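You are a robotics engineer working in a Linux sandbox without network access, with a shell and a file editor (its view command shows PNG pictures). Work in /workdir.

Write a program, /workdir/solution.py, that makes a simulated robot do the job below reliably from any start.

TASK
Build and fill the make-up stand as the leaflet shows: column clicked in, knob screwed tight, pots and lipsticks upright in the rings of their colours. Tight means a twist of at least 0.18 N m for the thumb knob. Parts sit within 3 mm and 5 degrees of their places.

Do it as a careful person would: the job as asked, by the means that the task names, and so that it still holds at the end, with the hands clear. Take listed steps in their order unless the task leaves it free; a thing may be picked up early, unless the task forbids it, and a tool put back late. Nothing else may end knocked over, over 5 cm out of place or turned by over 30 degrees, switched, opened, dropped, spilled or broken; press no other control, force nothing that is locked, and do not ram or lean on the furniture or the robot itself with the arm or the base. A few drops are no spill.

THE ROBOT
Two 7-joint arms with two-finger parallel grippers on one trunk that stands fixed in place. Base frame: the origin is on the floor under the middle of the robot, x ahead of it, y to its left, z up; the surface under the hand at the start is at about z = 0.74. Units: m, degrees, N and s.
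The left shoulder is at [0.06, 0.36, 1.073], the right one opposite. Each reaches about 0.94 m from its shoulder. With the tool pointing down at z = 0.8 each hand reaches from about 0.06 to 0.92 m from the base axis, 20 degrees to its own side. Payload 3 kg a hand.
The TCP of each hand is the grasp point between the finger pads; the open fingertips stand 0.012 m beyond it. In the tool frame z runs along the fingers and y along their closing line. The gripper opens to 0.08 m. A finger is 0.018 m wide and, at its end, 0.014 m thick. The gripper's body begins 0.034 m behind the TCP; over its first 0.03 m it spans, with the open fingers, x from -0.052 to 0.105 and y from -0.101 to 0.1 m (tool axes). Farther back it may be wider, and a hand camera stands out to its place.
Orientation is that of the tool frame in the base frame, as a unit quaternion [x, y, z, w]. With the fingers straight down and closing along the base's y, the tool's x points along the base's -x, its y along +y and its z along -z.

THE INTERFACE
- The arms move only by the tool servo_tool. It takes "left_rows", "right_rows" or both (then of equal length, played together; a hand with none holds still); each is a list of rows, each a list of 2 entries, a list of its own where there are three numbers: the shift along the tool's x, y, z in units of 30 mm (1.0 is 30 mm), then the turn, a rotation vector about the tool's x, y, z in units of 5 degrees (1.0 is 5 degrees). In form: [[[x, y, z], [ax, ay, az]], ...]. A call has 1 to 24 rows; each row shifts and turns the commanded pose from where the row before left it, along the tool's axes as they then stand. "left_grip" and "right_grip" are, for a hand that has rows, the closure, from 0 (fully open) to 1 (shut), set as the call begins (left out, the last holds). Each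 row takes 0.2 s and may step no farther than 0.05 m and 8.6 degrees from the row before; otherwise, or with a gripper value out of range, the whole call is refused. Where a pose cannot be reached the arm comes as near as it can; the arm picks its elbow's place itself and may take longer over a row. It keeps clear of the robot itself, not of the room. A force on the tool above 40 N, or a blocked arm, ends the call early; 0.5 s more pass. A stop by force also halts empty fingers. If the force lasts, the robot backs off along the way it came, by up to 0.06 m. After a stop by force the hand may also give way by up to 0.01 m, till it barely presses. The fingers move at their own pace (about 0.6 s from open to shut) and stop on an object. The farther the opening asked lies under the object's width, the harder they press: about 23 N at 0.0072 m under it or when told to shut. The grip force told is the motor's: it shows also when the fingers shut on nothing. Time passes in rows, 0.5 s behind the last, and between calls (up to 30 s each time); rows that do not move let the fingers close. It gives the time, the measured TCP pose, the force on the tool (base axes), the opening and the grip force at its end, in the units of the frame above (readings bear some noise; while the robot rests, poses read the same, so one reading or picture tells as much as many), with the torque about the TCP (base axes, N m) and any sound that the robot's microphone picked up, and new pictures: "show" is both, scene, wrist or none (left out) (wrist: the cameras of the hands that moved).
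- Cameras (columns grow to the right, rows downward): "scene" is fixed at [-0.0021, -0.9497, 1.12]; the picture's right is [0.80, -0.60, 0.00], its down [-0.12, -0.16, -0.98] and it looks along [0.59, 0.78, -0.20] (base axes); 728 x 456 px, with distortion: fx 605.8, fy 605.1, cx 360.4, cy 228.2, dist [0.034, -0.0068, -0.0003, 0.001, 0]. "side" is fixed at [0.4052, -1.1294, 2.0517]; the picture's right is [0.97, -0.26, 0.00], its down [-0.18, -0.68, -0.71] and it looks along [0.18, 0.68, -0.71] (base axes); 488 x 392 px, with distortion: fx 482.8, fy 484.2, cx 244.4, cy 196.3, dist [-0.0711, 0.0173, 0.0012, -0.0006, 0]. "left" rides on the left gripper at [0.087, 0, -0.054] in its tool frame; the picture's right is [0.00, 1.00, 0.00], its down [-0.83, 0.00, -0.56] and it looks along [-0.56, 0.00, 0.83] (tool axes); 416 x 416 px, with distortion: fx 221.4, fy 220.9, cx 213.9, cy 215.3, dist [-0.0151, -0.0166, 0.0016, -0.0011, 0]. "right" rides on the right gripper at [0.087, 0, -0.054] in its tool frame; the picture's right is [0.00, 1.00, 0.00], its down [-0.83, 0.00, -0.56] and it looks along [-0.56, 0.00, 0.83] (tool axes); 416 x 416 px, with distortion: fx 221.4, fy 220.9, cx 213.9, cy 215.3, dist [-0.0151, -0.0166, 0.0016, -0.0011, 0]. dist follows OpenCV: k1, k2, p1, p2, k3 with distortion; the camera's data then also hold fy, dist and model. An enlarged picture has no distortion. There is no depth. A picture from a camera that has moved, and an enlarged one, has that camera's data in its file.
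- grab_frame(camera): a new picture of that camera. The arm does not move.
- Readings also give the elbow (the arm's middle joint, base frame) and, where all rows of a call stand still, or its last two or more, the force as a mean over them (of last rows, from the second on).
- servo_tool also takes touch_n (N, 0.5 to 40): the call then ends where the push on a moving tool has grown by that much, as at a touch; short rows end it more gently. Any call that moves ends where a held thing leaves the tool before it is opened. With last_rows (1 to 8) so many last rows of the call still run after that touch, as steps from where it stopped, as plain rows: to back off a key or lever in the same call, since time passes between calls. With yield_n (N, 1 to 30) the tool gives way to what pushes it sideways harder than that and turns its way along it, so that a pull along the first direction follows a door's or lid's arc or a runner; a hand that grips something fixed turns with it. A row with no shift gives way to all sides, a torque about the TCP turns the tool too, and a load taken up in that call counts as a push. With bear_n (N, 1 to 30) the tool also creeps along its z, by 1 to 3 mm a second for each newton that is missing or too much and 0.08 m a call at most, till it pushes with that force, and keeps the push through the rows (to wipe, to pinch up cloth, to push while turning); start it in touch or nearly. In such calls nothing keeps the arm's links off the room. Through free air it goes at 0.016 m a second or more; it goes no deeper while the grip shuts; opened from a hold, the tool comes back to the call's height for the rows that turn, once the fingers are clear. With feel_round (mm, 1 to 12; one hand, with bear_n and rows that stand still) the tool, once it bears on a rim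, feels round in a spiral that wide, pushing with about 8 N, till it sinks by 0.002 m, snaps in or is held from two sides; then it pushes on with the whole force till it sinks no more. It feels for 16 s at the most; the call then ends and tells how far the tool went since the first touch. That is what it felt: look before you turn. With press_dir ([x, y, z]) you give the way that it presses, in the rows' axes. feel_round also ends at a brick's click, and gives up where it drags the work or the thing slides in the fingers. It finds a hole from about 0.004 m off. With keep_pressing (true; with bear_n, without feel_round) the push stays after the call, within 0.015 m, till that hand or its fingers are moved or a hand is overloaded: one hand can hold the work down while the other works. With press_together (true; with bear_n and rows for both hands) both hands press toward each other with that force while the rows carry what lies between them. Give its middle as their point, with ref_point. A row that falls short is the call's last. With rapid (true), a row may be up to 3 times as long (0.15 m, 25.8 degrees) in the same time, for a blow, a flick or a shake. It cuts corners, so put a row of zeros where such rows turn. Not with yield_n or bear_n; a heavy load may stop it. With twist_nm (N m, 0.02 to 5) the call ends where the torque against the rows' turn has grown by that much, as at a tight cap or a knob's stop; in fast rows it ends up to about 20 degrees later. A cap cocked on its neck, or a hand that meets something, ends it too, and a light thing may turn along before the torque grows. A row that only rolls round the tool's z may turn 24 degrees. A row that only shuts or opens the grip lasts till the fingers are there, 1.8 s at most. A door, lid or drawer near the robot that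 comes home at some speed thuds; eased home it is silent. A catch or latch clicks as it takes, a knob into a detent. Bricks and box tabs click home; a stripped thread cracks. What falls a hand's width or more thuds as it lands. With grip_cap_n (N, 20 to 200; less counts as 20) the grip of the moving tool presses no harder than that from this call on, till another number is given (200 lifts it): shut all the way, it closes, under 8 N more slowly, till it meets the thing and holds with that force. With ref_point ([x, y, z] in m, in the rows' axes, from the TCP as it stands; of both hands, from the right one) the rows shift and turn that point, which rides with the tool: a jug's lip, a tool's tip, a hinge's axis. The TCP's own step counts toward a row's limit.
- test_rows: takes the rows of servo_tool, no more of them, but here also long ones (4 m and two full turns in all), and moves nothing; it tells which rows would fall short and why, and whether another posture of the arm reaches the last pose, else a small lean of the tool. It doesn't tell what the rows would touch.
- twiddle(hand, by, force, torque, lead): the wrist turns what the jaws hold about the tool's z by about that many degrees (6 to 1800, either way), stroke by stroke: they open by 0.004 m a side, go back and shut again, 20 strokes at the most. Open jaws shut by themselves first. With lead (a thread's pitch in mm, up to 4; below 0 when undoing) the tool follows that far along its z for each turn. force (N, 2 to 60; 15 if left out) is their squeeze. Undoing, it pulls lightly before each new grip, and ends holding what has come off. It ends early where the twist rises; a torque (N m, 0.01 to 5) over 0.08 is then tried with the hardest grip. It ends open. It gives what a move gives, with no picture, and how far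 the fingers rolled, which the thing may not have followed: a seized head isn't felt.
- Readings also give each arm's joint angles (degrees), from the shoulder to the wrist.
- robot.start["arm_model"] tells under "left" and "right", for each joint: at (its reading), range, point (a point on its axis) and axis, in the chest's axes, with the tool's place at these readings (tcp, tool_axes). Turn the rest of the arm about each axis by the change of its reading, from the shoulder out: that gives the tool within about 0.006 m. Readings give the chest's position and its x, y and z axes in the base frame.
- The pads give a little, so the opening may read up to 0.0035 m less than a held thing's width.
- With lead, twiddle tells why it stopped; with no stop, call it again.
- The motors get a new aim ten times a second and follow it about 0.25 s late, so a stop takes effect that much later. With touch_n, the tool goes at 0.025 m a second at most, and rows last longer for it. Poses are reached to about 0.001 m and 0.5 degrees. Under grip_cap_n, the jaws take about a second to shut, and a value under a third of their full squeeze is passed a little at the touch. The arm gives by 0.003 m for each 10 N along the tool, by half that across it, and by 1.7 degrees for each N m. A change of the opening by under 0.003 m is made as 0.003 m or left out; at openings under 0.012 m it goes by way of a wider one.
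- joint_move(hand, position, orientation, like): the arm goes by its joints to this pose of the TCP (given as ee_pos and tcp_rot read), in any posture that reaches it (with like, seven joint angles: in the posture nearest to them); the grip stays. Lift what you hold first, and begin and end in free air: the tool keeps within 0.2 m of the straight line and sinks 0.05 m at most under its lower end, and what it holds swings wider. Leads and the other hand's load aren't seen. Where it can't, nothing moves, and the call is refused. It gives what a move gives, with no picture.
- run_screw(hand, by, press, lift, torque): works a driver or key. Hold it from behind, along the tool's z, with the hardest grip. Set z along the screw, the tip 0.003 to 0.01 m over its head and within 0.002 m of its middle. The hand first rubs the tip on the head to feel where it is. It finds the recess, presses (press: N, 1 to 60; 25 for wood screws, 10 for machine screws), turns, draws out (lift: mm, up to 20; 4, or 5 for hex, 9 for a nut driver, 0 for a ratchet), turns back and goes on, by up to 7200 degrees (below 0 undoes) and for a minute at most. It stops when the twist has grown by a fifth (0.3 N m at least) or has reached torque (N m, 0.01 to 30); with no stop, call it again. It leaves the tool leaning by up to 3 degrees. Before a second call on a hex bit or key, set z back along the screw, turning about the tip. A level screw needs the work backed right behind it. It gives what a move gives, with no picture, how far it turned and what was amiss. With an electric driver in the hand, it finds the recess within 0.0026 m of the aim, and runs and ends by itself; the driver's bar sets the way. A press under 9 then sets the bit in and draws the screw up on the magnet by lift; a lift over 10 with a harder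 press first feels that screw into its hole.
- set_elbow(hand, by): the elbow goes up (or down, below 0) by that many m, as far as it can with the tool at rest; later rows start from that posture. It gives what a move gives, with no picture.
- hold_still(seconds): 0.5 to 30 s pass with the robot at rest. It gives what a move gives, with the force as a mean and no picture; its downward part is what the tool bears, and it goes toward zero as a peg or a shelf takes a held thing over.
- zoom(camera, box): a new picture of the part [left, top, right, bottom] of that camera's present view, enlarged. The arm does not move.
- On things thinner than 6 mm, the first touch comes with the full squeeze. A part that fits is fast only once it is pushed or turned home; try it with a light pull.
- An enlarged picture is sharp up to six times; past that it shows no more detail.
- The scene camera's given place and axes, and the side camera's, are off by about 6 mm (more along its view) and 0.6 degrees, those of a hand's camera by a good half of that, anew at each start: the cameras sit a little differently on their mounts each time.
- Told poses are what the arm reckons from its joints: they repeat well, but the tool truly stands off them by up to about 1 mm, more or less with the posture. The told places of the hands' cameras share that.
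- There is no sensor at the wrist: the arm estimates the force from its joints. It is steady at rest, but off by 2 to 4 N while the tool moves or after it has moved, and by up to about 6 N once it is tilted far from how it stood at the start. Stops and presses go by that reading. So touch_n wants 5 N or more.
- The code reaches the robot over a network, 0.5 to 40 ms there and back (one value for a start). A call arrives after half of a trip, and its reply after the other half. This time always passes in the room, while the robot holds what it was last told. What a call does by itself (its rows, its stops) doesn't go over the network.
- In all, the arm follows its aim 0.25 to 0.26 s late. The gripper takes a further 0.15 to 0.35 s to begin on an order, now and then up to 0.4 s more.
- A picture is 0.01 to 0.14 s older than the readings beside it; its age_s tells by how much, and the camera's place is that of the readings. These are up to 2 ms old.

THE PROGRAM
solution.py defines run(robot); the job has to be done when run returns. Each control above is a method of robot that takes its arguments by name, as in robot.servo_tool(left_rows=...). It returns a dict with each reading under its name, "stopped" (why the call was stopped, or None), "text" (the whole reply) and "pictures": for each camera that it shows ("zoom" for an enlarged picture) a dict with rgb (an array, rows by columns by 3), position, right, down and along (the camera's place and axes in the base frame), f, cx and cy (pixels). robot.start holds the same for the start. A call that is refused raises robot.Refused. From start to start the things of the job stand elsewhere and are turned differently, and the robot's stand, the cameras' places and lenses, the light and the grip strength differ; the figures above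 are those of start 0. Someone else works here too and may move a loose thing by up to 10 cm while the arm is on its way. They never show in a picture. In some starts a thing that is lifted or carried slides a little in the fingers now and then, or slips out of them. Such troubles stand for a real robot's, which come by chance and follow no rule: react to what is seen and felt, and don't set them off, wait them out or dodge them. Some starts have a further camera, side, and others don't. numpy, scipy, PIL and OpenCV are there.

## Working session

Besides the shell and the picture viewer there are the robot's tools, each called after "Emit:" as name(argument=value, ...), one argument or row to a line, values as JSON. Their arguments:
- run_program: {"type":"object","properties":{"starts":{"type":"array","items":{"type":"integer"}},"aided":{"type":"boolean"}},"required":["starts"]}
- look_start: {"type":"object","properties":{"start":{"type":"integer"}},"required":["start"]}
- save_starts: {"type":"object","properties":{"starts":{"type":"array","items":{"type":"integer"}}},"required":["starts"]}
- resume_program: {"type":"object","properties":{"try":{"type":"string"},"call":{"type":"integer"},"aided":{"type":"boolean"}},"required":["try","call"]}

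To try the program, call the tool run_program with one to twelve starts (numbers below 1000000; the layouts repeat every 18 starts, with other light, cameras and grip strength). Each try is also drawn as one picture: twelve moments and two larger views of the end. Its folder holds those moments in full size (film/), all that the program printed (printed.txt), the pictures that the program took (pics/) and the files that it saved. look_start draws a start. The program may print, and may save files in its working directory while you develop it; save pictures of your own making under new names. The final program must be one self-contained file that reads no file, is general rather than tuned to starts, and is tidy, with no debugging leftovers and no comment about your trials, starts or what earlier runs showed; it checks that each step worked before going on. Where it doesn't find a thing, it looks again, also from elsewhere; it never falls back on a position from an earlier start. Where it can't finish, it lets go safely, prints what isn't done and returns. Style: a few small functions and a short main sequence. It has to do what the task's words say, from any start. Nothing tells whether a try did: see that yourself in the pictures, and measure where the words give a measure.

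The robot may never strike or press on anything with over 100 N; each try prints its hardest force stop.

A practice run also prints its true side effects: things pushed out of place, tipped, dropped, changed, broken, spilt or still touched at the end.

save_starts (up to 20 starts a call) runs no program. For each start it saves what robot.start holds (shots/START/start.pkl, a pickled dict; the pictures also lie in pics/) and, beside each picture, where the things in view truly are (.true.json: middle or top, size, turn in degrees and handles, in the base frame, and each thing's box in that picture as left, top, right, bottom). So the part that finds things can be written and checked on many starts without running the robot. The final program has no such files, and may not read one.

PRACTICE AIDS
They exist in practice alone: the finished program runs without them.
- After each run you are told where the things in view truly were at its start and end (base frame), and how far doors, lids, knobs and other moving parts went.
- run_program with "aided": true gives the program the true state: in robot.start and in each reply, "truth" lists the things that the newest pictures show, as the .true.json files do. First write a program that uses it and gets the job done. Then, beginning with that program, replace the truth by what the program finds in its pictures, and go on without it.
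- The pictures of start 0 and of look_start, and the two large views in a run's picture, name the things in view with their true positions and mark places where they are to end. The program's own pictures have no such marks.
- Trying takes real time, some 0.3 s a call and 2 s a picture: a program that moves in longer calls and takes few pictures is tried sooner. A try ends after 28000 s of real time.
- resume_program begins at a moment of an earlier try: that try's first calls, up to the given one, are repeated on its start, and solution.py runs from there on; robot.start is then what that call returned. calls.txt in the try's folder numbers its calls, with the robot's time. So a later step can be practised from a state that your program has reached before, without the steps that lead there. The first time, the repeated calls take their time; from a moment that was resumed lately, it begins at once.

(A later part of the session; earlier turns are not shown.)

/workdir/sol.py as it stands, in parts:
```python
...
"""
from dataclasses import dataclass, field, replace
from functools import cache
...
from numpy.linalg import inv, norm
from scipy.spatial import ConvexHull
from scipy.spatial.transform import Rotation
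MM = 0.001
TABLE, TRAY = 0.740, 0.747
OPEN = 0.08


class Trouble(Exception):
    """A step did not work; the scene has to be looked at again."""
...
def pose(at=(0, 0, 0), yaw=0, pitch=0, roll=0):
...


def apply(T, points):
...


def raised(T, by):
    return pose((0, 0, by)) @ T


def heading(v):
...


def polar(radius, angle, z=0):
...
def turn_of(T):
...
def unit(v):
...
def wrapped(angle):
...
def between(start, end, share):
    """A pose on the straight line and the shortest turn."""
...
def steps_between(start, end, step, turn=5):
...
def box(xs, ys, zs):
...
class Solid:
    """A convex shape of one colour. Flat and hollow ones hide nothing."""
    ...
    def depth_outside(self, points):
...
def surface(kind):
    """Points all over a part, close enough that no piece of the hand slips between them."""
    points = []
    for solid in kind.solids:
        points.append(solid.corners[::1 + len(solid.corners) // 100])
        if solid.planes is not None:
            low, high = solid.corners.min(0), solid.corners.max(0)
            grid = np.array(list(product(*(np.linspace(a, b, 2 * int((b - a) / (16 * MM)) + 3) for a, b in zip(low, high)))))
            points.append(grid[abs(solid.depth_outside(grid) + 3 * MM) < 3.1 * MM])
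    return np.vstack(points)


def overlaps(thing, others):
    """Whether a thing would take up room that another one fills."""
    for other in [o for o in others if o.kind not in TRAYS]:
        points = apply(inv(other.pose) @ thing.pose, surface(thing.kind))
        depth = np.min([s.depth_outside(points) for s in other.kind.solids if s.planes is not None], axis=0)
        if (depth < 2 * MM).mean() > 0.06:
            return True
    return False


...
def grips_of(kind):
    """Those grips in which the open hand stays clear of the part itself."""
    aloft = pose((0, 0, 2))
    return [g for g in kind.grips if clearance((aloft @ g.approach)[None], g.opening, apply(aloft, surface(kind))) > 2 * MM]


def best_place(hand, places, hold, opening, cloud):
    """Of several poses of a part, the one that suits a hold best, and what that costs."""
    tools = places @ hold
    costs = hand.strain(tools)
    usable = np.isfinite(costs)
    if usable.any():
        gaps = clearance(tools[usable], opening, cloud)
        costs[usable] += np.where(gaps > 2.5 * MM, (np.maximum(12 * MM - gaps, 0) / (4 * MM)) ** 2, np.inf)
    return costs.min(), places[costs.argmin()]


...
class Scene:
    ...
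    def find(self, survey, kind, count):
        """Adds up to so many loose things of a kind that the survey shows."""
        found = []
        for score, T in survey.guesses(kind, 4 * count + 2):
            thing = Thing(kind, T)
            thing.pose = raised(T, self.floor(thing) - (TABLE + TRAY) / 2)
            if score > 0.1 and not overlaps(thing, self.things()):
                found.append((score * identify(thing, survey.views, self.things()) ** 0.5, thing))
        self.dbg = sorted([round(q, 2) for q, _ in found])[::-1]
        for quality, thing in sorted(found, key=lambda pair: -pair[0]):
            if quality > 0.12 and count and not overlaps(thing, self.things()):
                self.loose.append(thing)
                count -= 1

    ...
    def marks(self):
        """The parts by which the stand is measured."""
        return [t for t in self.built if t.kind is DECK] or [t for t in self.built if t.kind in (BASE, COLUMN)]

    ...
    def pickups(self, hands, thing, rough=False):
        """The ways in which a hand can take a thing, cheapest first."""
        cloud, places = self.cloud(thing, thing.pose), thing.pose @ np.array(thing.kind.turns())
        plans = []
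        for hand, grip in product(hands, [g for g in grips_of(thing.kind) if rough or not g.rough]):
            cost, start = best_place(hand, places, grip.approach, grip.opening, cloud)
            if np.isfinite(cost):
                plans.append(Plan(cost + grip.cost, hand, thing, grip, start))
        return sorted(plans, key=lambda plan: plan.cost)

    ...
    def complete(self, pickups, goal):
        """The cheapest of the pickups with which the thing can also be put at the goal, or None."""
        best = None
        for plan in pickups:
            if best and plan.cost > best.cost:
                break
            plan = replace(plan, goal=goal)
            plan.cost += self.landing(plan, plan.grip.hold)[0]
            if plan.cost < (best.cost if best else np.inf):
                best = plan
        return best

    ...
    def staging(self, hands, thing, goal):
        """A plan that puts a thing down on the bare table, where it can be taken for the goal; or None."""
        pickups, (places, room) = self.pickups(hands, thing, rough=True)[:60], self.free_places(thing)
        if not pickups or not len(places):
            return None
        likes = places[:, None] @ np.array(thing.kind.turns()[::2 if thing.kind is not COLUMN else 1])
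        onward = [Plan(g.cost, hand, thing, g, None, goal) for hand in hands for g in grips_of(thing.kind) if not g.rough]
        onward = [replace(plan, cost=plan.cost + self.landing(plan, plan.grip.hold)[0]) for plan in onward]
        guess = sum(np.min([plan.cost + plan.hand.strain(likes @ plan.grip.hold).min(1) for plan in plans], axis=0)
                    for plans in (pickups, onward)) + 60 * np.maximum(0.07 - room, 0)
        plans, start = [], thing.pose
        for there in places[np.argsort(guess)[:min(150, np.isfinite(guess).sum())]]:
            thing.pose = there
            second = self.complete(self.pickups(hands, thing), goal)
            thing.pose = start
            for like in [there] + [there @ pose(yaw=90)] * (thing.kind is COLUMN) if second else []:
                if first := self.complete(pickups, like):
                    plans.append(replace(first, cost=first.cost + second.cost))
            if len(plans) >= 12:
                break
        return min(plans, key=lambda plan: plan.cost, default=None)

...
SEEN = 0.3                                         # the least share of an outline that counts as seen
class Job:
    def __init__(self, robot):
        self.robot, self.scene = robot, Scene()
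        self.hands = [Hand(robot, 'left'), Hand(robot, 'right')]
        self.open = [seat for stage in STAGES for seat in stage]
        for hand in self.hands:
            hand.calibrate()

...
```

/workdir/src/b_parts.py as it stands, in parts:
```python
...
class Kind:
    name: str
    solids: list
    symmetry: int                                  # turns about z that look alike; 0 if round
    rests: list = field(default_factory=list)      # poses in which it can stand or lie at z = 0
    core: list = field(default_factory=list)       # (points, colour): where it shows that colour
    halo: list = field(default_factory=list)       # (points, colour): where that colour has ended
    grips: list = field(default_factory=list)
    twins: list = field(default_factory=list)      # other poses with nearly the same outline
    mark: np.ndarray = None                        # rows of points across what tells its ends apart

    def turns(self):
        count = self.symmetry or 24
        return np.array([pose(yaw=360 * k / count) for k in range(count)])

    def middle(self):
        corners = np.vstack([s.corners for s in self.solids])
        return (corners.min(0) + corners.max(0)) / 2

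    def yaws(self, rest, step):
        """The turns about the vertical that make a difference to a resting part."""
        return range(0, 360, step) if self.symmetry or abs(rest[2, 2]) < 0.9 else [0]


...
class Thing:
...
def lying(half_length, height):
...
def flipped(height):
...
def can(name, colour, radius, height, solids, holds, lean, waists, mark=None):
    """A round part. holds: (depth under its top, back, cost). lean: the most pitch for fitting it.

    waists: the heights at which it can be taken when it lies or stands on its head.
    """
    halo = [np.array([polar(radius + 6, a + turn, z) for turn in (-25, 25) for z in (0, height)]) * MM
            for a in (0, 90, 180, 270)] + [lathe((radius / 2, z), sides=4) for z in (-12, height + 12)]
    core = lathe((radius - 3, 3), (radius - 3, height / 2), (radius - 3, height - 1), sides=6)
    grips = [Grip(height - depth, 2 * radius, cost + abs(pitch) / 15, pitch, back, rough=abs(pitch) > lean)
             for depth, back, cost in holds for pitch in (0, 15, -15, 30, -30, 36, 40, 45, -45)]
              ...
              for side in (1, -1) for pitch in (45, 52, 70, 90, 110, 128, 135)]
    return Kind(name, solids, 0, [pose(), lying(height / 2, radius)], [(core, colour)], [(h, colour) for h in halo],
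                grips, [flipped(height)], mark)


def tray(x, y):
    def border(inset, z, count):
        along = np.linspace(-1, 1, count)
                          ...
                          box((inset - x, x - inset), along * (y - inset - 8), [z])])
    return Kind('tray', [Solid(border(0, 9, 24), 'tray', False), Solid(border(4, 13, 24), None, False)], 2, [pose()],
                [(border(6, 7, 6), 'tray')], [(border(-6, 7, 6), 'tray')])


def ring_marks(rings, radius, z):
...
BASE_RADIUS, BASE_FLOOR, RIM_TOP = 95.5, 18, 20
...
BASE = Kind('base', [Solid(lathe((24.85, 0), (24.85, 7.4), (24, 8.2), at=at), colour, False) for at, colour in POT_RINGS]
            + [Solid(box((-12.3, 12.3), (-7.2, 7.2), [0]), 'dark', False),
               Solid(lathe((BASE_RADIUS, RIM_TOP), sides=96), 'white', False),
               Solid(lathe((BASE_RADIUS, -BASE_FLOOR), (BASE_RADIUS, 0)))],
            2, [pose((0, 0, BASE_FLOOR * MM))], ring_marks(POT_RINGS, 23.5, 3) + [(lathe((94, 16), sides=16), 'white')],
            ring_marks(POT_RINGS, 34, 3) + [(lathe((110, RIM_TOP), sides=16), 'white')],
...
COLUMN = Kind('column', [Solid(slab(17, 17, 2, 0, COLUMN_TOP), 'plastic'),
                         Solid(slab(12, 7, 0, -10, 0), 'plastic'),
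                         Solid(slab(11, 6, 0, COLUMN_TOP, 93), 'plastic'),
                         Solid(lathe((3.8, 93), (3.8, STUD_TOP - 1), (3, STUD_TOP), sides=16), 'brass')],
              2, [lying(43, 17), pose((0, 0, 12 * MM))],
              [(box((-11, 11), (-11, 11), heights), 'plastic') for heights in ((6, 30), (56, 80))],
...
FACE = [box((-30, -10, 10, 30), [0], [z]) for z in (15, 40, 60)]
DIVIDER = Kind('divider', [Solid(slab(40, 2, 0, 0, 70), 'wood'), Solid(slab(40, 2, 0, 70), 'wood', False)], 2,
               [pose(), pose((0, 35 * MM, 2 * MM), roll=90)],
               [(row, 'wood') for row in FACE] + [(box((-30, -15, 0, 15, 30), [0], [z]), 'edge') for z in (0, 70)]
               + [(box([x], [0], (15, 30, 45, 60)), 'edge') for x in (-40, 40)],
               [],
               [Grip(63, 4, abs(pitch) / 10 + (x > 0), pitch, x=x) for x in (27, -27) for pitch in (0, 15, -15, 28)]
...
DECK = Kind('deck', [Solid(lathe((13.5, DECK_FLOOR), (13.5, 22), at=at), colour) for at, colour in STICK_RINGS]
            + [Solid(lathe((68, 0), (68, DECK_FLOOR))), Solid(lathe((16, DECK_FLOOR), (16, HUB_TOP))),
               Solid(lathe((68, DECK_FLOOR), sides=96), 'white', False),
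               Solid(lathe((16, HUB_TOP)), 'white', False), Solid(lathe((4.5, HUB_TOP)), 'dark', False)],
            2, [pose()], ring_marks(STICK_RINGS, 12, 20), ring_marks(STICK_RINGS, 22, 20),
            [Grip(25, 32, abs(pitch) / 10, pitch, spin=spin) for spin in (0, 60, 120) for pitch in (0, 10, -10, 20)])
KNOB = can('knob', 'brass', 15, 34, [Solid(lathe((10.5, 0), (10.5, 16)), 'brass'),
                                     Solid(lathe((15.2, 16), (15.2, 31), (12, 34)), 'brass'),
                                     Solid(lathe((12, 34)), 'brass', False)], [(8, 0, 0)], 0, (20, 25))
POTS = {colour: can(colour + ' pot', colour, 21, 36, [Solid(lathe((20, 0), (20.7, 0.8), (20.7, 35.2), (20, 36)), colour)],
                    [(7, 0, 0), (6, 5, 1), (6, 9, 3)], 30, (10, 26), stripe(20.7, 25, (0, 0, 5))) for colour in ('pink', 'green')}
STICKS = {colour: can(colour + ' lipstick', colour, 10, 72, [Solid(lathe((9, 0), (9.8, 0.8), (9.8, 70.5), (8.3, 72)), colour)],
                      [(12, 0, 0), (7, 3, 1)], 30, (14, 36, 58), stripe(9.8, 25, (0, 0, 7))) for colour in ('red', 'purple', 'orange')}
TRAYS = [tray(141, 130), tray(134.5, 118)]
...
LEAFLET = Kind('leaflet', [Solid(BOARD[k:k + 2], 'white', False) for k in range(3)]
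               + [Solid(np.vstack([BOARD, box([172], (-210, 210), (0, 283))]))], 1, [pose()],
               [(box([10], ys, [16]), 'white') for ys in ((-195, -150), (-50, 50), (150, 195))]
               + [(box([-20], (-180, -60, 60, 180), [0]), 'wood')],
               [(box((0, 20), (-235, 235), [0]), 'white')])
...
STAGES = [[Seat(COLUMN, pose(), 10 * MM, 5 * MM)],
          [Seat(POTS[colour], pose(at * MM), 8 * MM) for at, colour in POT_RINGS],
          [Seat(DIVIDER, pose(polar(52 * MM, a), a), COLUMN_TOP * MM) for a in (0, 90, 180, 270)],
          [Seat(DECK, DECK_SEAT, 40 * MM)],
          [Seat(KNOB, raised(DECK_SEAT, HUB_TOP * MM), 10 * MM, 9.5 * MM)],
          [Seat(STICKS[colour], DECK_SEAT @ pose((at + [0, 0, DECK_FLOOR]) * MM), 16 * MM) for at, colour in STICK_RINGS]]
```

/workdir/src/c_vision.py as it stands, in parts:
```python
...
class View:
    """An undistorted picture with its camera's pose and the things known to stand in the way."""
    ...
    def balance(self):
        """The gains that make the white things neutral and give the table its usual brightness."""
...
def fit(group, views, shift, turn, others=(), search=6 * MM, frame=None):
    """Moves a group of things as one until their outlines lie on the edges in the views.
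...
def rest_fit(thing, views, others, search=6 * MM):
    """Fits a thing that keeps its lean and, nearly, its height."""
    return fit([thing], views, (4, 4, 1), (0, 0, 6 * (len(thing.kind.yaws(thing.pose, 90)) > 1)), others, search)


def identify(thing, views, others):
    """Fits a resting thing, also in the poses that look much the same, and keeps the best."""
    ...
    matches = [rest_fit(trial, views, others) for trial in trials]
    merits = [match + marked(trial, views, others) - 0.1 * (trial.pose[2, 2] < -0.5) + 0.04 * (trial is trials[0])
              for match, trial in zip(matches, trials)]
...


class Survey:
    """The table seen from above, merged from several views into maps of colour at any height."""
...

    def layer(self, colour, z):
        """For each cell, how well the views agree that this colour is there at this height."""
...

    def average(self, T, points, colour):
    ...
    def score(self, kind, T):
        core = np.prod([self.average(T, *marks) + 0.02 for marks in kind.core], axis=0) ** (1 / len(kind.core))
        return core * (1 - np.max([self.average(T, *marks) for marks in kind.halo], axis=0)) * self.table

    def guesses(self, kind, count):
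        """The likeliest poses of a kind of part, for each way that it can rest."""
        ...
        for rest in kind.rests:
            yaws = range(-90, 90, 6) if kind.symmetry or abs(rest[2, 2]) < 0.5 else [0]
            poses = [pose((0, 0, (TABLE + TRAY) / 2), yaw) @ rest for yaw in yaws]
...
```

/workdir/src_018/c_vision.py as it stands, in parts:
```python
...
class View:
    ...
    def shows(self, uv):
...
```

```bash
cd /workdir && python3 - <<'E'
import re
def sub(f,a,b,n=1):
    s=open(f).read(); assert s.count(a)>=1,(f,a); open(f,'w').write(s.replace(a,b) if n==0 else s.replace(a,b,n))
A='src/a_geometry.py'; B='src/b_parts.py'; C='src/c_vision.py'
sub(A,'from dataclasses import','from collections import Counter\nfrom contextlib import suppress\nfrom dataclasses import')
sub(A,'from scipy.spatial import ConvexHull','from scipy.ndimage import maximum_filter\nfrom scipy.spatial import ConvexHull, KDTree')
sub(A,'OPEN = 0.08\n','OPEN = 0.08\nSEEN = 0.3                                         # the least share of an outline that counts as seen\n')
sub(A,'def raised(T, by):','def spun(count):\n    return np.array([pose(yaw=360 * k / count) for k in range(count)])\n\n\ndef raised(T, by):')
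sub(B,"    symmetry: int                                  # turns about z that look alike; 0 if round\n","    likes: np.ndarray = None                       # turns after which it is just the same\n")
sub(B,'''    def turns(self):
        count = self.symmetry or 24
        return np.array([pose(yaw=360 * k / count) for k in range(count)])

''','')
sub(B,'''    def yaws(self, rest, step):
        """The turns about the vertical that make a difference to a resting part."""
        return range(0, 360, step) if self.symmetry or abs(rest[2, 2]) < 0.9 else [0]
''','''    def has_heading(self, T):
        """Whether a turn about the vertical makes a difference to the part in that pose."""
        return len(self.likes) < 24 or abs(T[2, 2]) < 0.9
''')
sub(B,'Kind(name, solids, 0, ','Kind(name, solids, spun(24), ')
sub(B,"None, False)], 2, [pose()],","None, False)], spun(2), [pose()],")
sub(B,"            2, [pose((0, 0, BASE_FLOOR * MM))], ring","            spun(2), [pose((0, 0, BASE_FLOOR * MM))],\n            ring")
sub(B,"2, [lying(43, 17)","spun(2), [lying(43, 17)")
sub(B,"""'wood', False)], 2,
               [pose(), pose((0, 35 * MM, 2 * MM), roll=90)],""","""'wood', False)],
               np.vstack([spun(2), spun(2) @ flipped(70)]), [pose((0, 35 * MM, 2 * MM), roll=90), pose()],""")
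sub(B,"2, [pose()], ring_marks(STICK","spun(2), [pose()], ring_marks(STICK")
sub(B,"(0, 283))]))], 1, [pose()]","(0, 283))]))], spun(1), [pose()]")
sub(B,"for stage in STAGES","for stage in STAGES") if False else None
s=open(B).read(); open(B,'w').write(s.rstrip('\n')+'\nSEATS = [seat for stage in STAGES for seat in stage]\n\n\n')
sub(C,"6 * (len(thing.kind.yaws(thing.pose, 90)) > 1)","6 * thing.kind.has_heading(thing.pose)")
sub(C,"- 0.1 * (trial.pose[2, 2] < -0.5)","- 0.25 * (trial.pose[2, 2] < -0.5)")
sub(C,'''        return core * (1 - np.max([self.average(T, *marks) for marks in kind.halo], axis=0)) * self.table
''','''        beside = [self.average(T, points, colour) for points, colour in kind.halo
                  if len(kind.rests) == 1 or abs(T[2, :3] @ unit(points.mean(0) - kind.middle())) < 0.9]
        return core * (1 - np.max([0 * core] + beside, axis=0)) * self.table
''')
sub(C,"yaws = range(-90, 90, 6) if kind.symmetry or abs(rest[2, 2]) < 0.5 else [0]","yaws = range(-90, 90, 6) if kind.has_heading(rest) else [0]")
sub(C,'''    def layer(self, colour, z):''','''    @classmethod
    def cells(cls, points):
        indices = ((points[..., :2] - cls.GRID[0, 0]) / cls.CELL).round().astype(int)
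        return tuple(np.moveaxis(indices.clip(0, np.array(cls.GRID.shape[:2]) - 1), -1, 0))

    def layer(self, colour, z):''')
E
cat > src/d_hand.py <<'E'
# ---------------------------------------------------------------- the hands

DOWN = pose(pitch=180)
MOUNT = pose((0.087, 0, -0.0535), pitch=-34.2) @ pose(yaw=90)
HOVER = 0.08
WRIST_REACH, WRIST_TURN, WRIST_RADIUS = 0.7165, 150, 0.055


def hand_boxes(width):
    """The hand's bulk as ranges of x, y and z in mm. Each box has a twin at negative y."""
    y = width / MM / 2
    return np.array([[(-9, 9), (y, y + 14), (-8, 12)], [(-10, 10), (y + 6, y + 21), (-16, -8)],
                     [(-11, 11), (y + 6, y + 27), (-35, -16)], [(-21, 21), (0, 102), (-104, -35)],
                     [(-52, -21), (0, 18), (-82, -39)], [(70, 105), (0, 14), (-82, -45)],
                     [(21, 70), (0, 6), (-104, -74)], [(-48, 48), (0, 80), (-260, -104)]])


@cache
def hand_points(width):
    return np.vstack([box(x, np.linspace(*y, 3) * side, z) for x, y, z in hand_boxes(width) for side in (1, -1)])


def pad_edges(width):
    edges = np.array([[(8.5, 10.3, 7.5), (8.5, 10.3, -4.7)], [(7.5, 8.85, -5.7), (-7.5, 8.85, -5.7)],
                      [(7.5, 3.8, 11), (7.5, 8.8, 11)], [(-8.5, 7.8, -5.7), (-8.5, 2.8, -5.7)]]) * MM
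    edges[..., 1] += width / 2
    return Kind('pads', [Solid(e, 'black', False) for e in [*edges, *(edges * [1, -1, 1])[:, ::-1]]])


def standoff(tool):
    """Where a hand can rise and sink freely: with one finger under the part, that is farther back."""
    return tool @ pose((0, 0, -0.03 * (abs(tool[2, 1]) > 0.8)))


class Hand:
    def __init__(self, robot, side, scene):
        self.robot, self.side, self.scene = robot, side, scene
        self.sign = 1 if side == 'left' else -1
        self.shoulder = np.array([0.06, 0.36 * self.sign, 1.073])
        self.mount, self.gain, self.sounds = MOUNT, 1.0, ''
        self.load, self.hold = None, None          # what it holds, and the tool's pose in that
        self.origin, self.held_width = None, 0     # the load's pose and the opening when it took hold
        self.read(robot.start)

    def read(self, reply):
        self.pose = pose(reply[self.side + '_ee_pos'])
        self.pose[:3, :3] = Rotation.from_quat(reply[self.side + '_tcp_rot']).as_matrix()
        self.width, self.twist = reply[self.side + '_grip_width'], reply[self.side + '_wrist_torque'][2]
        if self.load:
            self.load.pose = self.pose @ inv(self.hold)
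        return reply

    def wrist(self, tools):
        """For tool poses, the wrist's offset from the shoulder and the forearm's direction, with the elbow up."""
        z = tools[..., :3, 2]
        flange = tools[..., :3, 3] - 0.207 * z - self.shoulder
        forearm = flange * [1, 1, 0]
        for _ in range(4):
            wrist = flange - 0.088 * unit(forearm - (forearm * z).sum(-1, keepdims=True) * z)
            reach = norm(wrist, axis=-1)
            slope = (np.arcsin(wrist[..., 2] / reach) - np.radians(12.1)
                     - np.arccos(np.minimum((reach ** 2 + 0.0476) / (0.7856 * reach), 1)))[..., None]
            forearm = unit(wrist * [1, 1, 0]) * np.cos(slope) + np.sin(slope) * [0, 0, 1]
        return wrist, forearm

    def reach(self, tools):
        return norm(self.wrist(tools)[0], axis=-1)

    def balls(self, tools):
        """For tool poses, the middles of some balls that fill the wrist and the forearm."""
        wrist, forearm = self.wrist(tools)
        across = 0.075 * unit(np.cross(forearm, tools[..., :3, 2]))
        return self.shoulder + np.stack([wrist + across, wrist - across] + [wrist - k * forearm for k in (0, 0.08, 0.16)], -2)

    def yaw(self, tools):
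        """For tool poses, the middle of the hand's range about the vertical, and its turn from there."""
        R = tools @ DOWN
        middle = heading(tools[..., :3, 3] - self.shoulder) - 45 * self.sign
        return middle, wrapped(np.degrees(np.arctan2(R[..., 1, 0] - R[..., 0, 1], R[..., 0, 0] + R[..., 1, 1])) - middle)

    def strain(self, tools):
        """How awkward tool poses are for this arm; infinite where it can't take them."""
        reach, turn = self.reach(tools), abs(self.yaw(tools)[1])
        cost = (np.maximum(reach - 0.69, 0) / 0.01) ** 2 + np.maximum(turn - 120, 0) / 20
        steep, on_edge = tools[..., 2, 2] < -0.55, abs(tools[..., 2, 1]) > 0.95
        return np.where((reach < WRIST_REACH) & (turn < np.where(steep, WRIST_TURN, 28 * on_edge)), cost, np.inf)

    def within_reach(self, tool):
        while self.reach(tool) > WRIST_REACH:
            tool = pose(2 * MM * unit((self.shoulder - tool[:3, 3]) * [1, 1, 0])) @ tool
        return tool

    def follow(self, poses, **options):
        """Plays a list of close poses. Returns why it stopped early, or None."""
        steps = [inv(a) @ b for a, b in zip([self.pose] + poses, poses)]
        rows = [[(T[:3, 3] / 0.03).tolist(), (turn_of(T) / 5).tolist()] for T in steps]
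        for k in range(0, len(rows), 24):
            reply = self.read(self.robot.servo_tool(**{self.side + '_rows': rows[k:k + 24]}, **options))
            self.sounds += reply['text'] if self.load else ''
            if reply['stopped']:
                return reply['stopped']
        return None

    def move(self, goal, step=0.02, **options):
        return self.follow(steps_between(self.pose, goal, step), **options)

    def settle(self, goal):
        """Goes to a near pose as exactly as the arm can."""
        for _ in range(3):
            stopped = self.move(goal, 0.01)
            self.check_load()
            if stopped:
                raise Trouble(f'the {self.side} hand met something')
            if norm(self.pose[:3, 3] - goal[:3, 3]) < 0.3 * MM:
                break

    def lower(self, goal, beyond=4 * MM, force=7, slowly=5 * MM):
        """Goes down to the goal and a little beyond, until it touches. Returns the height left."""
        if self.pose[2, 3] < goal[2, 3] + slowly + MM or not self.move(raised(goal, slowly), 4 * MM, touch_n=force):
            self.move(raised(goal, -beyond), 1.3 * MM, touch_n=force)
        return self.pose[2, 3] - goal[2, 3]

    def lift(self, by=HOVER):
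        self.follow(steps_between(self.pose, raised(self.pose, by / 4), 5 * MM)
                    + steps_between(raised(self.pose, by / 4), raised(self.pose, by), 0.015))

    def set_width(self, width):
        self.follow([self.pose] * 3, **{self.side + '_grip': float(np.clip(1 - width / OPEN, 0, 1))})

    def route(self, goal):
        """Poses from here to the goal. The last joint stays inside its range, and a load keeps its lean."""
        start, end = (np.r_[T[:3, 3], sum(self.yaw(T))] for T in (self.pose, goal))
        first, last = (inv(pose(place[:3], place[3])) @ T for place, T in ((start, self.pose), (end, goal)))
        turn = abs(end[3] - start[3]) + norm(turn_of(inv(first) @ last))
        shares = np.linspace(0, 1, 2 + int(max(norm(end[:3] - start[:3]) / 0.03, turn / 7.5)))
        places = start + shares[:, None] * (end - start)
        return np.array([self.within_reach(pose(p[:3], p[3]) @ between(first, last, s)) for p, s in zip(places, shares)])

    def travel(self, goal):
        """Goes up, across over all that stands in the way, and down."""
        route = self.route(goal)
        needs = maximum_filter(route[:, 2, 3] + self.scene.obstacles(self.load).rise(self, route), 3)
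        route[:, 2, 3] = np.minimum(np.maximum.accumulate(needs), np.maximum.accumulate(needs[::-1])[::-1])
        corners = [self.pose, *route, goal]
        stopped = self.follow([T for a, b in zip(corners, corners[1:]) for T in steps_between(a, b, 0.035, 8)])
        self.check_load()
        if stopped or norm(self.pose[:3, 3] - goal[:3, 3]) > 0.015:
            raise Trouble(f'the {self.side} hand did not get there')

    def park(self):
        rest = pose((0.45, 0.46 * self.sign, 1.08)) @ DOWN
        if norm(self.pose - rest) > 0.05:
            self.travel(rest)

    def check_load(self):
        if self.load and self.width < self.held_width - 2 * MM:
            name, self.load = self.load.kind.name, None
            raise Trouble(f'the {name} has slipped out of the fingers')

    def release(self):
        self.load = None
        self.set_width(self.width + 12 * MM)
        self.move(standoff(self.pose), 5 * MM)
        self.lift()

    def let_go(self):
        """Puts back what the hand still holds, and withdraws it upward."""
        self.follow([self.pose])
        with suppress(Trouble):
            self.check_load()
            if self.load:
                self.travel(raised(self.origin @ self.hold, 0.03))
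        if self.load:
            self.lower(raised(self.pose, self.origin[2, 3] - self.load.pose[2, 3]))
        if self.pose[2, 3] < TABLE + 0.24:
            self.release()
        self.load = None

    def sink(self, goal):
        """Lowers the held part into a hole, feeling round where it catches. Returns whether it is down."""
        for _ in range(3):
            if self.lower(goal, slowly=0.05) < 2 * MM:
                return True
            self.check_load()
            self.follow([self.pose] * 2, bear_n=8, feel_round=4, press_dir=(-self.pose[2, :3]).tolist())
            goal = raised(self.pose, goal[2, 3] - self.pose[2, 3])
        return self.pose[2, 3] - goal[2, 3] < 2 * MM

    def click(self):
        for force in (15, 26, 34, 34):
            self.lower(self.pose, 12 * MM, force)
            if 'snap' in self.sounds:
                return
        raise Trouble('the column does not click in')

    def screw(self, height):
        """Runs the held knob down its thread, to that height of the tool, and makes sure it is tight."""
        self.load = None
        for _ in range(5):
            if self.read(self.robot.twiddle(hand=self.side, by=1080, force=20, torque=0.25, lead=1.25))['stopped']:
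                break
        self.set_width(0)
        slack = self.twist
        for _ in range(20):
            self.follow([self.pose @ pose(yaw=2)] * 4)
            if self.twist - slack > 0.28 and self.pose[2, 3] < height + 2.5 * MM:
                return
        raise Trouble('the knob does not get tight')

    def zoom(self, points=None):
        """A picture that frames the points, or a wide one."""
        frame = [28, 0, 388, 360]
        if points is not None:
            local = apply(inv(self.pose @ self.mount), points)
            uv = (local[:, :2] / np.maximum(local[:, 2:], 0.02) * 221 + 211).clip(0, 416)
            half = np.clip(np.ptp(uv, axis=0).max() / 2 * 1.12 + 12, 35, 208)
            middle = ((uv.min(0) + uv.max(0)) / 2).clip(half, 416 - half)
            frame = [*(middle - half).tolist(), *(middle + half).tolist()]
        return self.robot.zoom(camera=self.side, box=frame)['pictures']['zoom']

    def look(self, points=None):
        bulk = [Solid(box(x, np.array(y) * side, z)) for x, y, z in hand_boxes(self.width)[:3] for side in (1, -1)]
        bulk.append(Solid(box((-21, 21), (-102, 102), (-50, -35))))
        return View(self.zoom(points), self.pose @ self.mount, self.gain, [Thing(Kind('hand', bulk), self.pose)])

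    def calibrate(self):
        """Finds how the camera truly sits on the hand, from the finger pads in its picture."""
        pads = Thing(pad_edges(self.width), pose())
        views = [View(self.zoom(apply(self.pose, box((-12, 12), (34 * side, 58 * side), (-10, 14)))), MOUNT, 1.0)
                 for side in (1, -1)]
        fit([pads], views, 4, 0.05, search=7 * MM)
        if fit([pads], views, 4, 0.5, search=1 * MM, frame=MOUNT) > 0.7:
            self.mount = inv(pads.pose) @ MOUNT

    def survey(self, count):
        """Three wide views of this hand's half of the table, from other places at each count."""
        views, (dx, dy) = [], ((0, 0), (0.05, -0.04), (-0.05, -0.08))[count % 3]
        self.set_width(OPEN)
        for x, y in ((0.66, 0.06), (0.72, 0.25), (0.68, 0.42)):
            self.travel(pose((x + dx, y * self.sign + 0.05 + dy, 1.05)) @ DOWN)
            if not views:
                self.gain = self.gain * self.look().balance()
            views.append(self.look())
        self.park()
        return views


E
cat > src/e_scene.py <<'E'
# ---------------------------------------------------------------- the scene

@cache
def surface(kind):
    """Points all over a part, close enough that no piece of the hand slips between them."""
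    points = []
    for solid in kind.solids:
        points.append(solid.corners[::1 + len(solid.corners) // 100])
        if solid.planes is not None:
            low, high = solid.corners.min(0), solid.corners.max(0)
            grid = np.array(list(product(*(np.linspace(a, b, 2 * int((b - a) / (16 * MM)) + 3) for a, b in zip(low, high)))))
            points.append(grid[abs(solid.depth_outside(grid) + 3 * MM) < 3.1 * MM])
    return np.vstack(points)


def overlaps(thing, others):
    """Whether a thing would take up room that another one fills."""
    for other in [o for o in others if o.kind not in TRAYS]:
        points = apply(inv(other.pose) @ thing.pose, surface(thing.kind))
        depth = np.min([s.depth_outside(points) for s in other.kind.solids if s.planes is not None], axis=0)
        if (depth < 2 * MM).mean() > 0.06:
            return True
    return False


def clearance(tool, width, cloud):
    """The hand's least distance from a cloud of points."""
    boxes = (hand_boxes(width) * MM).astype(np.float32)
    local = (cloud - tool[:3, 3].astype(np.float32)) @ tool[:3, :3].astype(np.float32)
    local[:, 1] = abs(local[:, 1])
    local = local[(local[:, 2] < 0.025) & (local[:, 1] < 0.115) & (abs(local[:, 0] - 0.026) < 0.092)]
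    return norm(np.maximum(abs(local[:, None] - boxes.mean(2)) - np.ptp(boxes, axis=2) / 2, 0), axis=2).min(initial=1)


class Obstacles:
    """What a hand has to keep clear of: the things, the table top, and the wall at its left end."""

    def __init__(self, things, table, floor, near):
        cloud = np.vstack([[0, 0, 0]] + [apply(t.pose, surface(t.kind)) for t in things]).astype(np.float32)
        self.cloud, self.tree = cloud[norm(cloud[:, :2] - near[:2], axis=1) < 0.25], KDTree(cloud)
        self.front, self.wall, self.floor = table[:, 0].min(), table[:, 1].max() + 0.02, floor - 2 * MM

    def to_furniture(self, points):
        return np.minimum(np.maximum(points[..., 2] - self.floor, self.front - points[..., 0]), self.wall - points[..., 1])

    def gap(self, tool, balls, width):
        """How near hand and wrist come to anything."""
        gap = min(self.to_furniture(apply(tool, hand_points(width))).min(),
                  np.minimum(self.to_furniture(balls), self.tree.query(balls, distance_upper_bound=0.07)[0]).min() - WRIST_RADIUS)
        return min(gap, clearance(tool, width, self.cloud)) if gap > 0 else gap

    def best_place(self, hand, places, hold, opening):
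        """Of several poses of a part, the one that suits a hold best, and what that costs."""
        tools = places @ hold
        costs, balls, best = hand.strain(tools), hand.balls(tools), (np.inf, places[0])
        for k in np.argsort(costs):
            if costs[k] < best[0] and (gap := self.gap(tools[k], balls[k], opening)) > 2.5 * MM:
                best = min(best, (costs[k] + (max(12 * MM - gap, 0) / (4 * MM)) ** 2, places[k]), key=lambda pair: pair[0])
        return best

    def rise(self, hand, tools):
        """How far each tool pose has to rise for hand, wrist and load to pass well over everything."""
        relief = np.full(Survey.GRID.shape[:2], TABLE + (0.08 if hand.load else 0.22))
        np.maximum.at(relief, Survey.cells(self.tree.data), self.tree.data[:, 2])
        relief = maximum_filter(relief, 33) + 0.015
        bulk = np.vstack([hand_points(round(hand.width, 2))] + ([apply(inv(hand.hold), surface(hand.load.kind))] if hand.load else []))
        points = np.concatenate([[apply(T, bulk) for T in tools], hand.balls(tools) - [0, 0, WRIST_RADIUS]], axis=1)
        return (relief[Survey.cells(points)] - points[..., 2]).max(1).clip(0)


class Scene:
    """What is where: the loose things, the base, and the seats on it that are filled."""

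    def __init__(self):
        self.loose, self.base, self.filled = [], None, []
        self.table = np.ones(Survey.GRID.shape[:2], np.uint8)

    def place(self, seat):
        return self.base.pose @ seat.pose

    def open_seats(self, seats=SEATS):
        return [seat for seat in seats if seat not in self.filled]

    def things(self, but=None):
        built = [self.base] + [Thing(seat.kind, self.place(seat)) for seat in self.filled if seat is not but]
        return [t for t in built + self.loose if t and t is not but]

    def marks(self):
        """The parts by which the stand is measured."""
        built = [t for t in self.things() if t not in self.loose]
        return [t for t in built if t.kind is DECK] or [t for t in built if t.kind in (BASE, COLUMN)]

    def floor(self, point):
        """The height of the table or tray at a point."""
        in_tray = any((abs(apply(inv(t.pose), point)) < t.kind.solids[0].corners.max(0))[:2].all()
                      for t in self.loose if t.kind in TRAYS)
        return TRAY if in_tray else TABLE

    def obstacles(self, but, near=np.zeros(3)):
        return Obstacles(self.things(but), Survey.GRID[self.table > 0], self.floor(near), near)

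    def room(self, but, area):
        """For each cell of an area, how far it is to the nearest thing or edge."""
        free = area.copy()
        for thing in self.things(but):
            cv2.fillConvexPoly(free, cv2.convexHull(np.int32(Survey.cells(thing.corners())[::-1]).T.copy()), 0)
        return cv2.distanceTransform(free, cv2.DIST_L2, 5) * Survey.CELL

    def find(self, survey, kind, count):
        """Adds up to so many loose things of a kind that the survey shows."""
        found = []
        for score, T in survey.guesses(kind, 4 * count + 2) if count > 0 else []:
            thing = Thing(kind, T)
            thing.pose = raised(T, (TABLE if kind in TRAYS else self.floor(thing.middle())) - (TABLE + TRAY) / 2)
            if score > 0.1 and not overlaps(thing, self.things()):
                found.append((score * identify(thing, survey.views, self.things()) ** 0.5, thing))
        self.dbg = sorted(found, key=lambda pair: -pair[0])
        for quality, thing in sorted(found, key=lambda pair: -pair[0]):
            if quality > 0.12 and count and not overlaps(thing, self.things()):
                self.loose.append(thing)
                count -= 1

    def fit_stand(self, views, search=6 * MM):
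        marks = self.marks()
        others = [t for t in self.things() if not any(t.kind is m.kind for m in marks) or t in self.loose]
        base = inv(marks[0].pose) @ self.base.pose
        match = fit(marks, views, (4, 4, 1), (0, 0, 4), others, search)
        self.base.pose = marks[0].pose @ base
        return match

    def find_stand(self, survey):
        """Finds the stand where it was last seen, or else wherever the survey shows it."""
        self.base = self.base or Thing(BASE, pose((0, 0, TABLE)) @ BASE.rests[0])
        last = self.base.pose
        if self.fit_stand(survey.views, 12 * MM) > 0.5:
            return
        mark = self.marks()[0]
        rest = pose((0, 0, (mark.pose @ inv(self.base.pose) @ last)[2, 3]))
        trials = []
        for T in [last] + [T for _, T in survey.guesses_at(mark.kind, rest, 3)]:
            like = min(T @ BASE.likes, key=lambda T: norm(T[:2, :2] - last[:2, :2]))
            self.base.pose = raised(like, TABLE + BASE_FLOOR * MM - T[2, 3])
            trials.append((self.fit_stand(survey.views, 10 * MM), self.base.pose))
        match, self.base.pose = max(trials, key=lambda trial: trial[0])
        if match < SEEN:
            raise Trouble('the stand is not to be seen')

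    def inspect(self, seat, views):
        """Fits a part in or on its seat. Returns it, its match and whether it is right down."""
        trials = [Thing(seat.kind, raised(self.place(seat), height * MM)) for height in (0, 8, 16)]
        matches = [fit([trial], views, (0.7, 0.7, 4), (2, 2, 0), self.things(seat), 5 * MM) - 0.05 * (trial is not trials[0])
                   for trial in trials]
        thing = trials[np.argmax(matches)]
        return thing, max(matches), (thing.corners() - Thing(seat.kind, self.place(seat)).corners())[:, 2].max() < 5 * MM

    def check_seats(self, views):
        """Sees which seats of the present step are filled. A part that is not right down counts as loose."""
        stage = next(stage for stage in STAGES if self.open_seats(stage))
        for seat in stage if len(stage) > 1 else []:
            thing, match, down = self.inspect(seat, views)
            there = match > (0.15 if seat in self.filled else 0.45)
            self.filled = [s for s in self.filled if s is not seat] + [seat] * bool(there and down)
            self.loose += [thing] * bool(there and not down)

    def update(self, survey):
        self.loose, self.table = [], survey.table
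        for kind in (*TRAYS, LEAFLET):
            self.find(survey, kind, 1)
        self.find_stand(survey)
        self.check_seats(survey.views)
        for kind in (DECK, COLUMN, KNOB, *POTS.values(), *STICKS.values(), DIVIDER):
            self.find(survey, kind, sum(s.kind is kind for s in self.open_seats()) - sum(t.kind is kind for t in self.loose))


# ---------------------------------------------------------------- the choice of holds

@cache
def grips_of(kind):
    """Those grips in which the open hand stays clear of the part itself."""
    return [g for g in kind.grips if clearance(g.approach, g.opening, surface(kind)) > 2 * MM]


@dataclass
class Plan:
    cost: float
    hand: Hand
    thing: Thing
    grip: Grip
    start: np.ndarray                              # the pose of the thing in which the grip is meant
    goal: np.ndarray = None

    def landing(self, obstacles, hold):
        """The cost of putting the thing at its goal with a hold, and the best of its like poses there."""
        return obstacles.best_place(self.hand, self.goal @ self.thing.kind.likes, hold, self.grip.width + 12 * MM)


class Planner:
    def __init__(self, scene, hands):
        self.scene, self.hands, self.mishaps = scene, hands, Counter()

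    def pickups(self, thing, rough=False):
        """The ways in which a hand can take a thing, cheapest first."""
        obstacles, plans = self.scene.obstacles(thing, thing.middle()), []
        for hand, grip in product(self.hands, [g for g in grips_of(thing.kind) if rough or not g.rough]):
            cost, start = obstacles.best_place(hand, thing.pose @ thing.kind.likes, grip.approach, grip.opening)
            if np.isfinite(cost):
                plans.append(Plan(cost + grip.cost + 3 * self.mishaps[grip], hand, thing, grip, start))
        return sorted(plans, key=lambda plan: plan.cost)

    def complete(self, pickups, goal):
        """The cheapest of the pickups with which the thing can also be put at the goal, or None."""
        best, obstacles = None, pickups and self.scene.obstacles(pickups[0].thing, goal[:3, 3])
        for plan in pickups:
            if best and plan.cost > best.cost:
                break
            plan = replace(plan, goal=goal)
            plan.cost += plan.landing(obstacles, plan.grip.hold)[0]
            if plan.cost < (best.cost if best else np.inf):
                best = plan
        return best

    def free_places(self, thing, rest):
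        """The poses in which a thing could rest on the bare table, and the cost of their narrowness.

        A flat divider has to overhang the front edge, where the fingers can take it by its faces.
        """
        area, spots = self.scene.table, Survey.GRID[::10, ::10].reshape(-1, 2)
        yaws = range(0, 360, 20) if thing.kind.has_heading(rest) else [0]
        if thing.kind is DIVIDER:
            front = Survey.GRID[area > 0][:, 0].min()
            area, spots, yaws = np.ones_like(area), [(front + 0.01, y) for y in np.arange(-0.4, 0.4, 0.01)], (-105, -90, -75)
        room, turned = self.scene.room(thing, area), [pose((0, 0, TABLE), yaw) @ rest for yaw in yaws]
        gaps = np.array([room[Survey.cells(np.array(spots)[:, None] + apply(T, surface(thing.kind)[::4])[:, :2])].min(1)
                         for T in turned])
        places = np.array([pose((*spots[j], 0)) @ turned[i] for i, j in np.argwhere(gaps > 0.02)]).reshape(-1, 4, 4)
        return places, 60 * np.maximum(0.07 - gaps[gaps > 0.02], 0)

    def staging(self, thing, goal, rest):
        """A plan that puts a thing down on the bare table, where it can be taken for the goal; or None."""
        pickups, (places, narrow) = self.pickups(thing, rough=True)[:60], self.free_places(thing, rest)
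        if not pickups or not len(places):
            return None
        rough = rest is not thing.kind.rests[0]
        obstacles = self.scene.obstacles(thing, goal[:3, 3])
        onward = [Plan(g.cost, hand, thing, g, None, goal) for hand in self.hands for g in grips_of(thing.kind) if rough or not g.rough]
        onward = [replace(plan, cost=plan.cost + (0 if rough else plan.landing(obstacles, plan.grip.hold)[0])) for plan in onward]
        likes = places[:, None] @ thing.kind.likes[::1 + len(thing.kind.likes) // 24]
        guess = narrow + sum(np.min([plan.cost + plan.hand.strain(likes @ plan.grip.hold).min(1) for plan in plans], axis=0)
                             for plans in (pickups, onward))
        plans, start = [], thing.pose
        for k in np.argsort(guess)[:min(150, np.isfinite(guess).sum())]:
            thing.pose = places[k]
            second = self.complete(self.pickups(thing, rough), pose((*places[k, :2, 3], TABLE)) if rough else goal)
            thing.pose = start
            for like in [places[k]] + [places[k] @ pose(yaw=90)] * (thing.kind is COLUMN) if second else []:
                if first := self.complete(pickups, like):
                    plans.append(replace(first, cost=first.cost + second.cost + narrow[k]))
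            if len(plans) >= 12:
                break
        return min(plans, key=lambda plan: plan.cost, default=None)


E
cat > src/f_job.py <<'E'
# ---------------------------------------------------------------- the job

class Job:
    def __init__(self, robot):
        self.scene, self.surveys, self.grip = Scene(), 0, None
        self.hands = [Hand(robot, side, self.scene) for side in ('left', 'right')]
        self.planner = Planner(self.scene, self.hands)
        for hand in self.hands:
            hand.calibrate()

    def use(self, hand):
        for other in self.hands:
            if other is not hand:
                other.park()
        return hand

    def survey(self):
        """Looks over the whole table and finds the stand and all that is not built in yet."""
        self.surveys += 1
        self.scene.update(Survey([view for hand in self.hands for view in self.use(hand).survey(self.surveys - 1)]))

    def recover(self):
        self.planner.mishaps[self.grip] += 1
        self.grip = None
        for hand in self.hands:
            hand.let_go()

    def measure(self, hand, thing):
        """Measures a resting thing from where the hand is."""
        if identify(thing, [hand.look(thing.corners())], self.scene.things(thing)) < SEEN:
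            raise Trouble(f'the {thing.kind.name} is not where it was')

    def measure_stand(self, hand):
        view = hand.look(np.vstack([t.corners() for t in self.scene.marks()]))
        if self.scene.fit_stand([view]) < SEEN:
            raise Trouble('the stand is not where it was')
        return view

    def measure_load(self, hand, turns=(0,)):
        """Measures how the held part sits between the fingers, allowing for a slide."""
        load = hand.load
        hand.check_load()
        view, others, trials = hand.look(load.corners()), self.scene.things(load), []
        for yaw, (drop, slip, penalty) in product(turns, ((0, 2, 0), (0, 8, 0.04), (6, 3, 0.04), (12, 3, 0.04))):
            trial = Thing(load.kind, raised(load.pose, -drop * MM) @ pose(yaw=yaw))
            match = fit([trial], [view], (slip / 3, 0.3, slip), (0.5, slip, 0.5), others, 2 * slip * MM, hand.pose)
            trials.append((match - penalty, trial.pose))
        match, T = max(trials, key=lambda trial: trial[0])
        if match < SEEN:
            raise Trouble(f'the {load.kind.name} has shifted in the fingers')
        load.pose, hand.hold = T, inv(T) @ hand.pose

    def approach(self, plan):
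        """Goes over a part and measures it. Returns whether it lies much as the plan has it."""
        hand, thing, before = self.use(plan.hand), plan.thing, plan.thing.pose
        self.grip = plan.grip
        hand.set_width(plan.grip.opening)
        hand.travel(raised(standoff(plan.start @ plan.grip.approach), HOVER))
        self.measure(hand, thing)
        plan.start = thing.pose @ inv(before) @ plan.start
        return norm(turn_of(inv(before) @ thing.pose)) < 10

    def grasp(self, plan):
        hand, thing, grip = plan.hand, plan.thing, plan.grip
        tool = plan.start @ grip.approach
        hand.move(raised(standoff(tool), HOVER * 0.75))
        if hand.lower(standoff(tool), 0) > (5 if grip.rough else 2.5) * MM:
            raise Trouble(f'something is in the way to the {thing.kind.name}')
        if norm(standoff(tool) - tool) and hand.move(tool, 2 * MM, touch_n=7):
            raise Trouble(f'the fingers do not get round the {thing.kind.name}')
        hand.set_width(0)
        if not -3.5 * MM < hand.width - grip.width < (14 if grip.rough else 1.5) * MM:
            raise Trouble(f'the fingers missed the {thing.kind.name}')
        hand.load, hand.hold, hand.origin = thing, grip.hold, hand.pose @ inv(grip.hold)
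        hand.held_width, hand.sounds = min(hand.width, grip.width), ''

    def take(self, plan):
        """Picks a part up. Returns the turn, among its like poses, in which it can be put at its goal."""
        hand, kind = plan.hand, plan.thing.kind
        self.grasp(plan)
        hand.lift()
        hand.check_load()
        if not plan.grip.rough:
            self.measure_load(hand, (0, 90) if kind is COLUMN else (0,))
        cost, end = plan.landing(self.scene.obstacles(plan.thing, plan.goal[:3, 3]), hand.hold)
        if not np.isfinite(cost):
            raise Trouble(f'the {kind.name} sits badly in the hand')
        return inv(plan.goal) @ end

    def draw_base(self):
        """Slides the empty base by its rim to where both hands can work on it."""
        scene, base = self.scene, self.scene.base
        spots = Survey.GRID[scene.room(base, scene.table) > BASE_RADIUS * MM + 0.012]
        if scene.filled or not len(spots):
            return
        far = np.max([norm(spots - hand.shoulder[:2], axis=1) for hand in self.hands], axis=0)
        shift = pose((*spots[far.argmin()] - base.pose[:2, 3], 0))
        obstacles = scene.obstacles(base, (shift @ base.pose)[:3, 3])
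        for plan in self.planner.pickups(base) if norm(shift[:3, 3]) > 0.04 else []:
            hand, goal = plan.hand, shift @ plan.start
            if obstacles.best_place(hand, goal[None], plan.grip.hold, plan.grip.opening)[0] < 6 and self.approach(plan):
                self.grasp(plan)
                stopped = hand.move(goal @ inv(plan.start) @ hand.pose, 6 * MM)
                hand.release()
                if stopped:
                    raise Trouble('the base did not slide')
                self.measure_stand(hand)
                return

    def nudge(self, thing):
        """Draws one end of a lying part nearer, with the shut fingertips pressed on its top."""
        ends = apply(thing.pose, box([0], [0], (14, thing.kind.solids[0].corners[:, 2].max() / MM - 14)))
        hand, end = min(product(self.hands, ends), key=lambda pair: norm(pair[0].shoulder - pair[1]))
        bearing = heading(hand.shoulder - end)
        tool = pose((*end[:2], thing.corners()[:, 2].max() + 15 * MM), bearing) @ pose(pitch=220)
        if abs(thing.pose[2, 2]) > 0.5 or not np.isfinite(hand.strain(tool)):
            raise Trouble(f'the {thing.kind.name} is out of reach')
        self.use(hand).set_width(0)
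        hand.travel(raised(tool, 0.05))
        before = thing.middle()
        self.measure(hand, thing)
        hand.lower(pose(thing.middle() - before) @ tool, 6 * MM, 9)
        hand.move(pose(polar(0.03, bearing, -1 * MM)) @ hand.pose, 3 * MM)
        hand.lift()
        self.survey()

    def restage(self, thing, seat):
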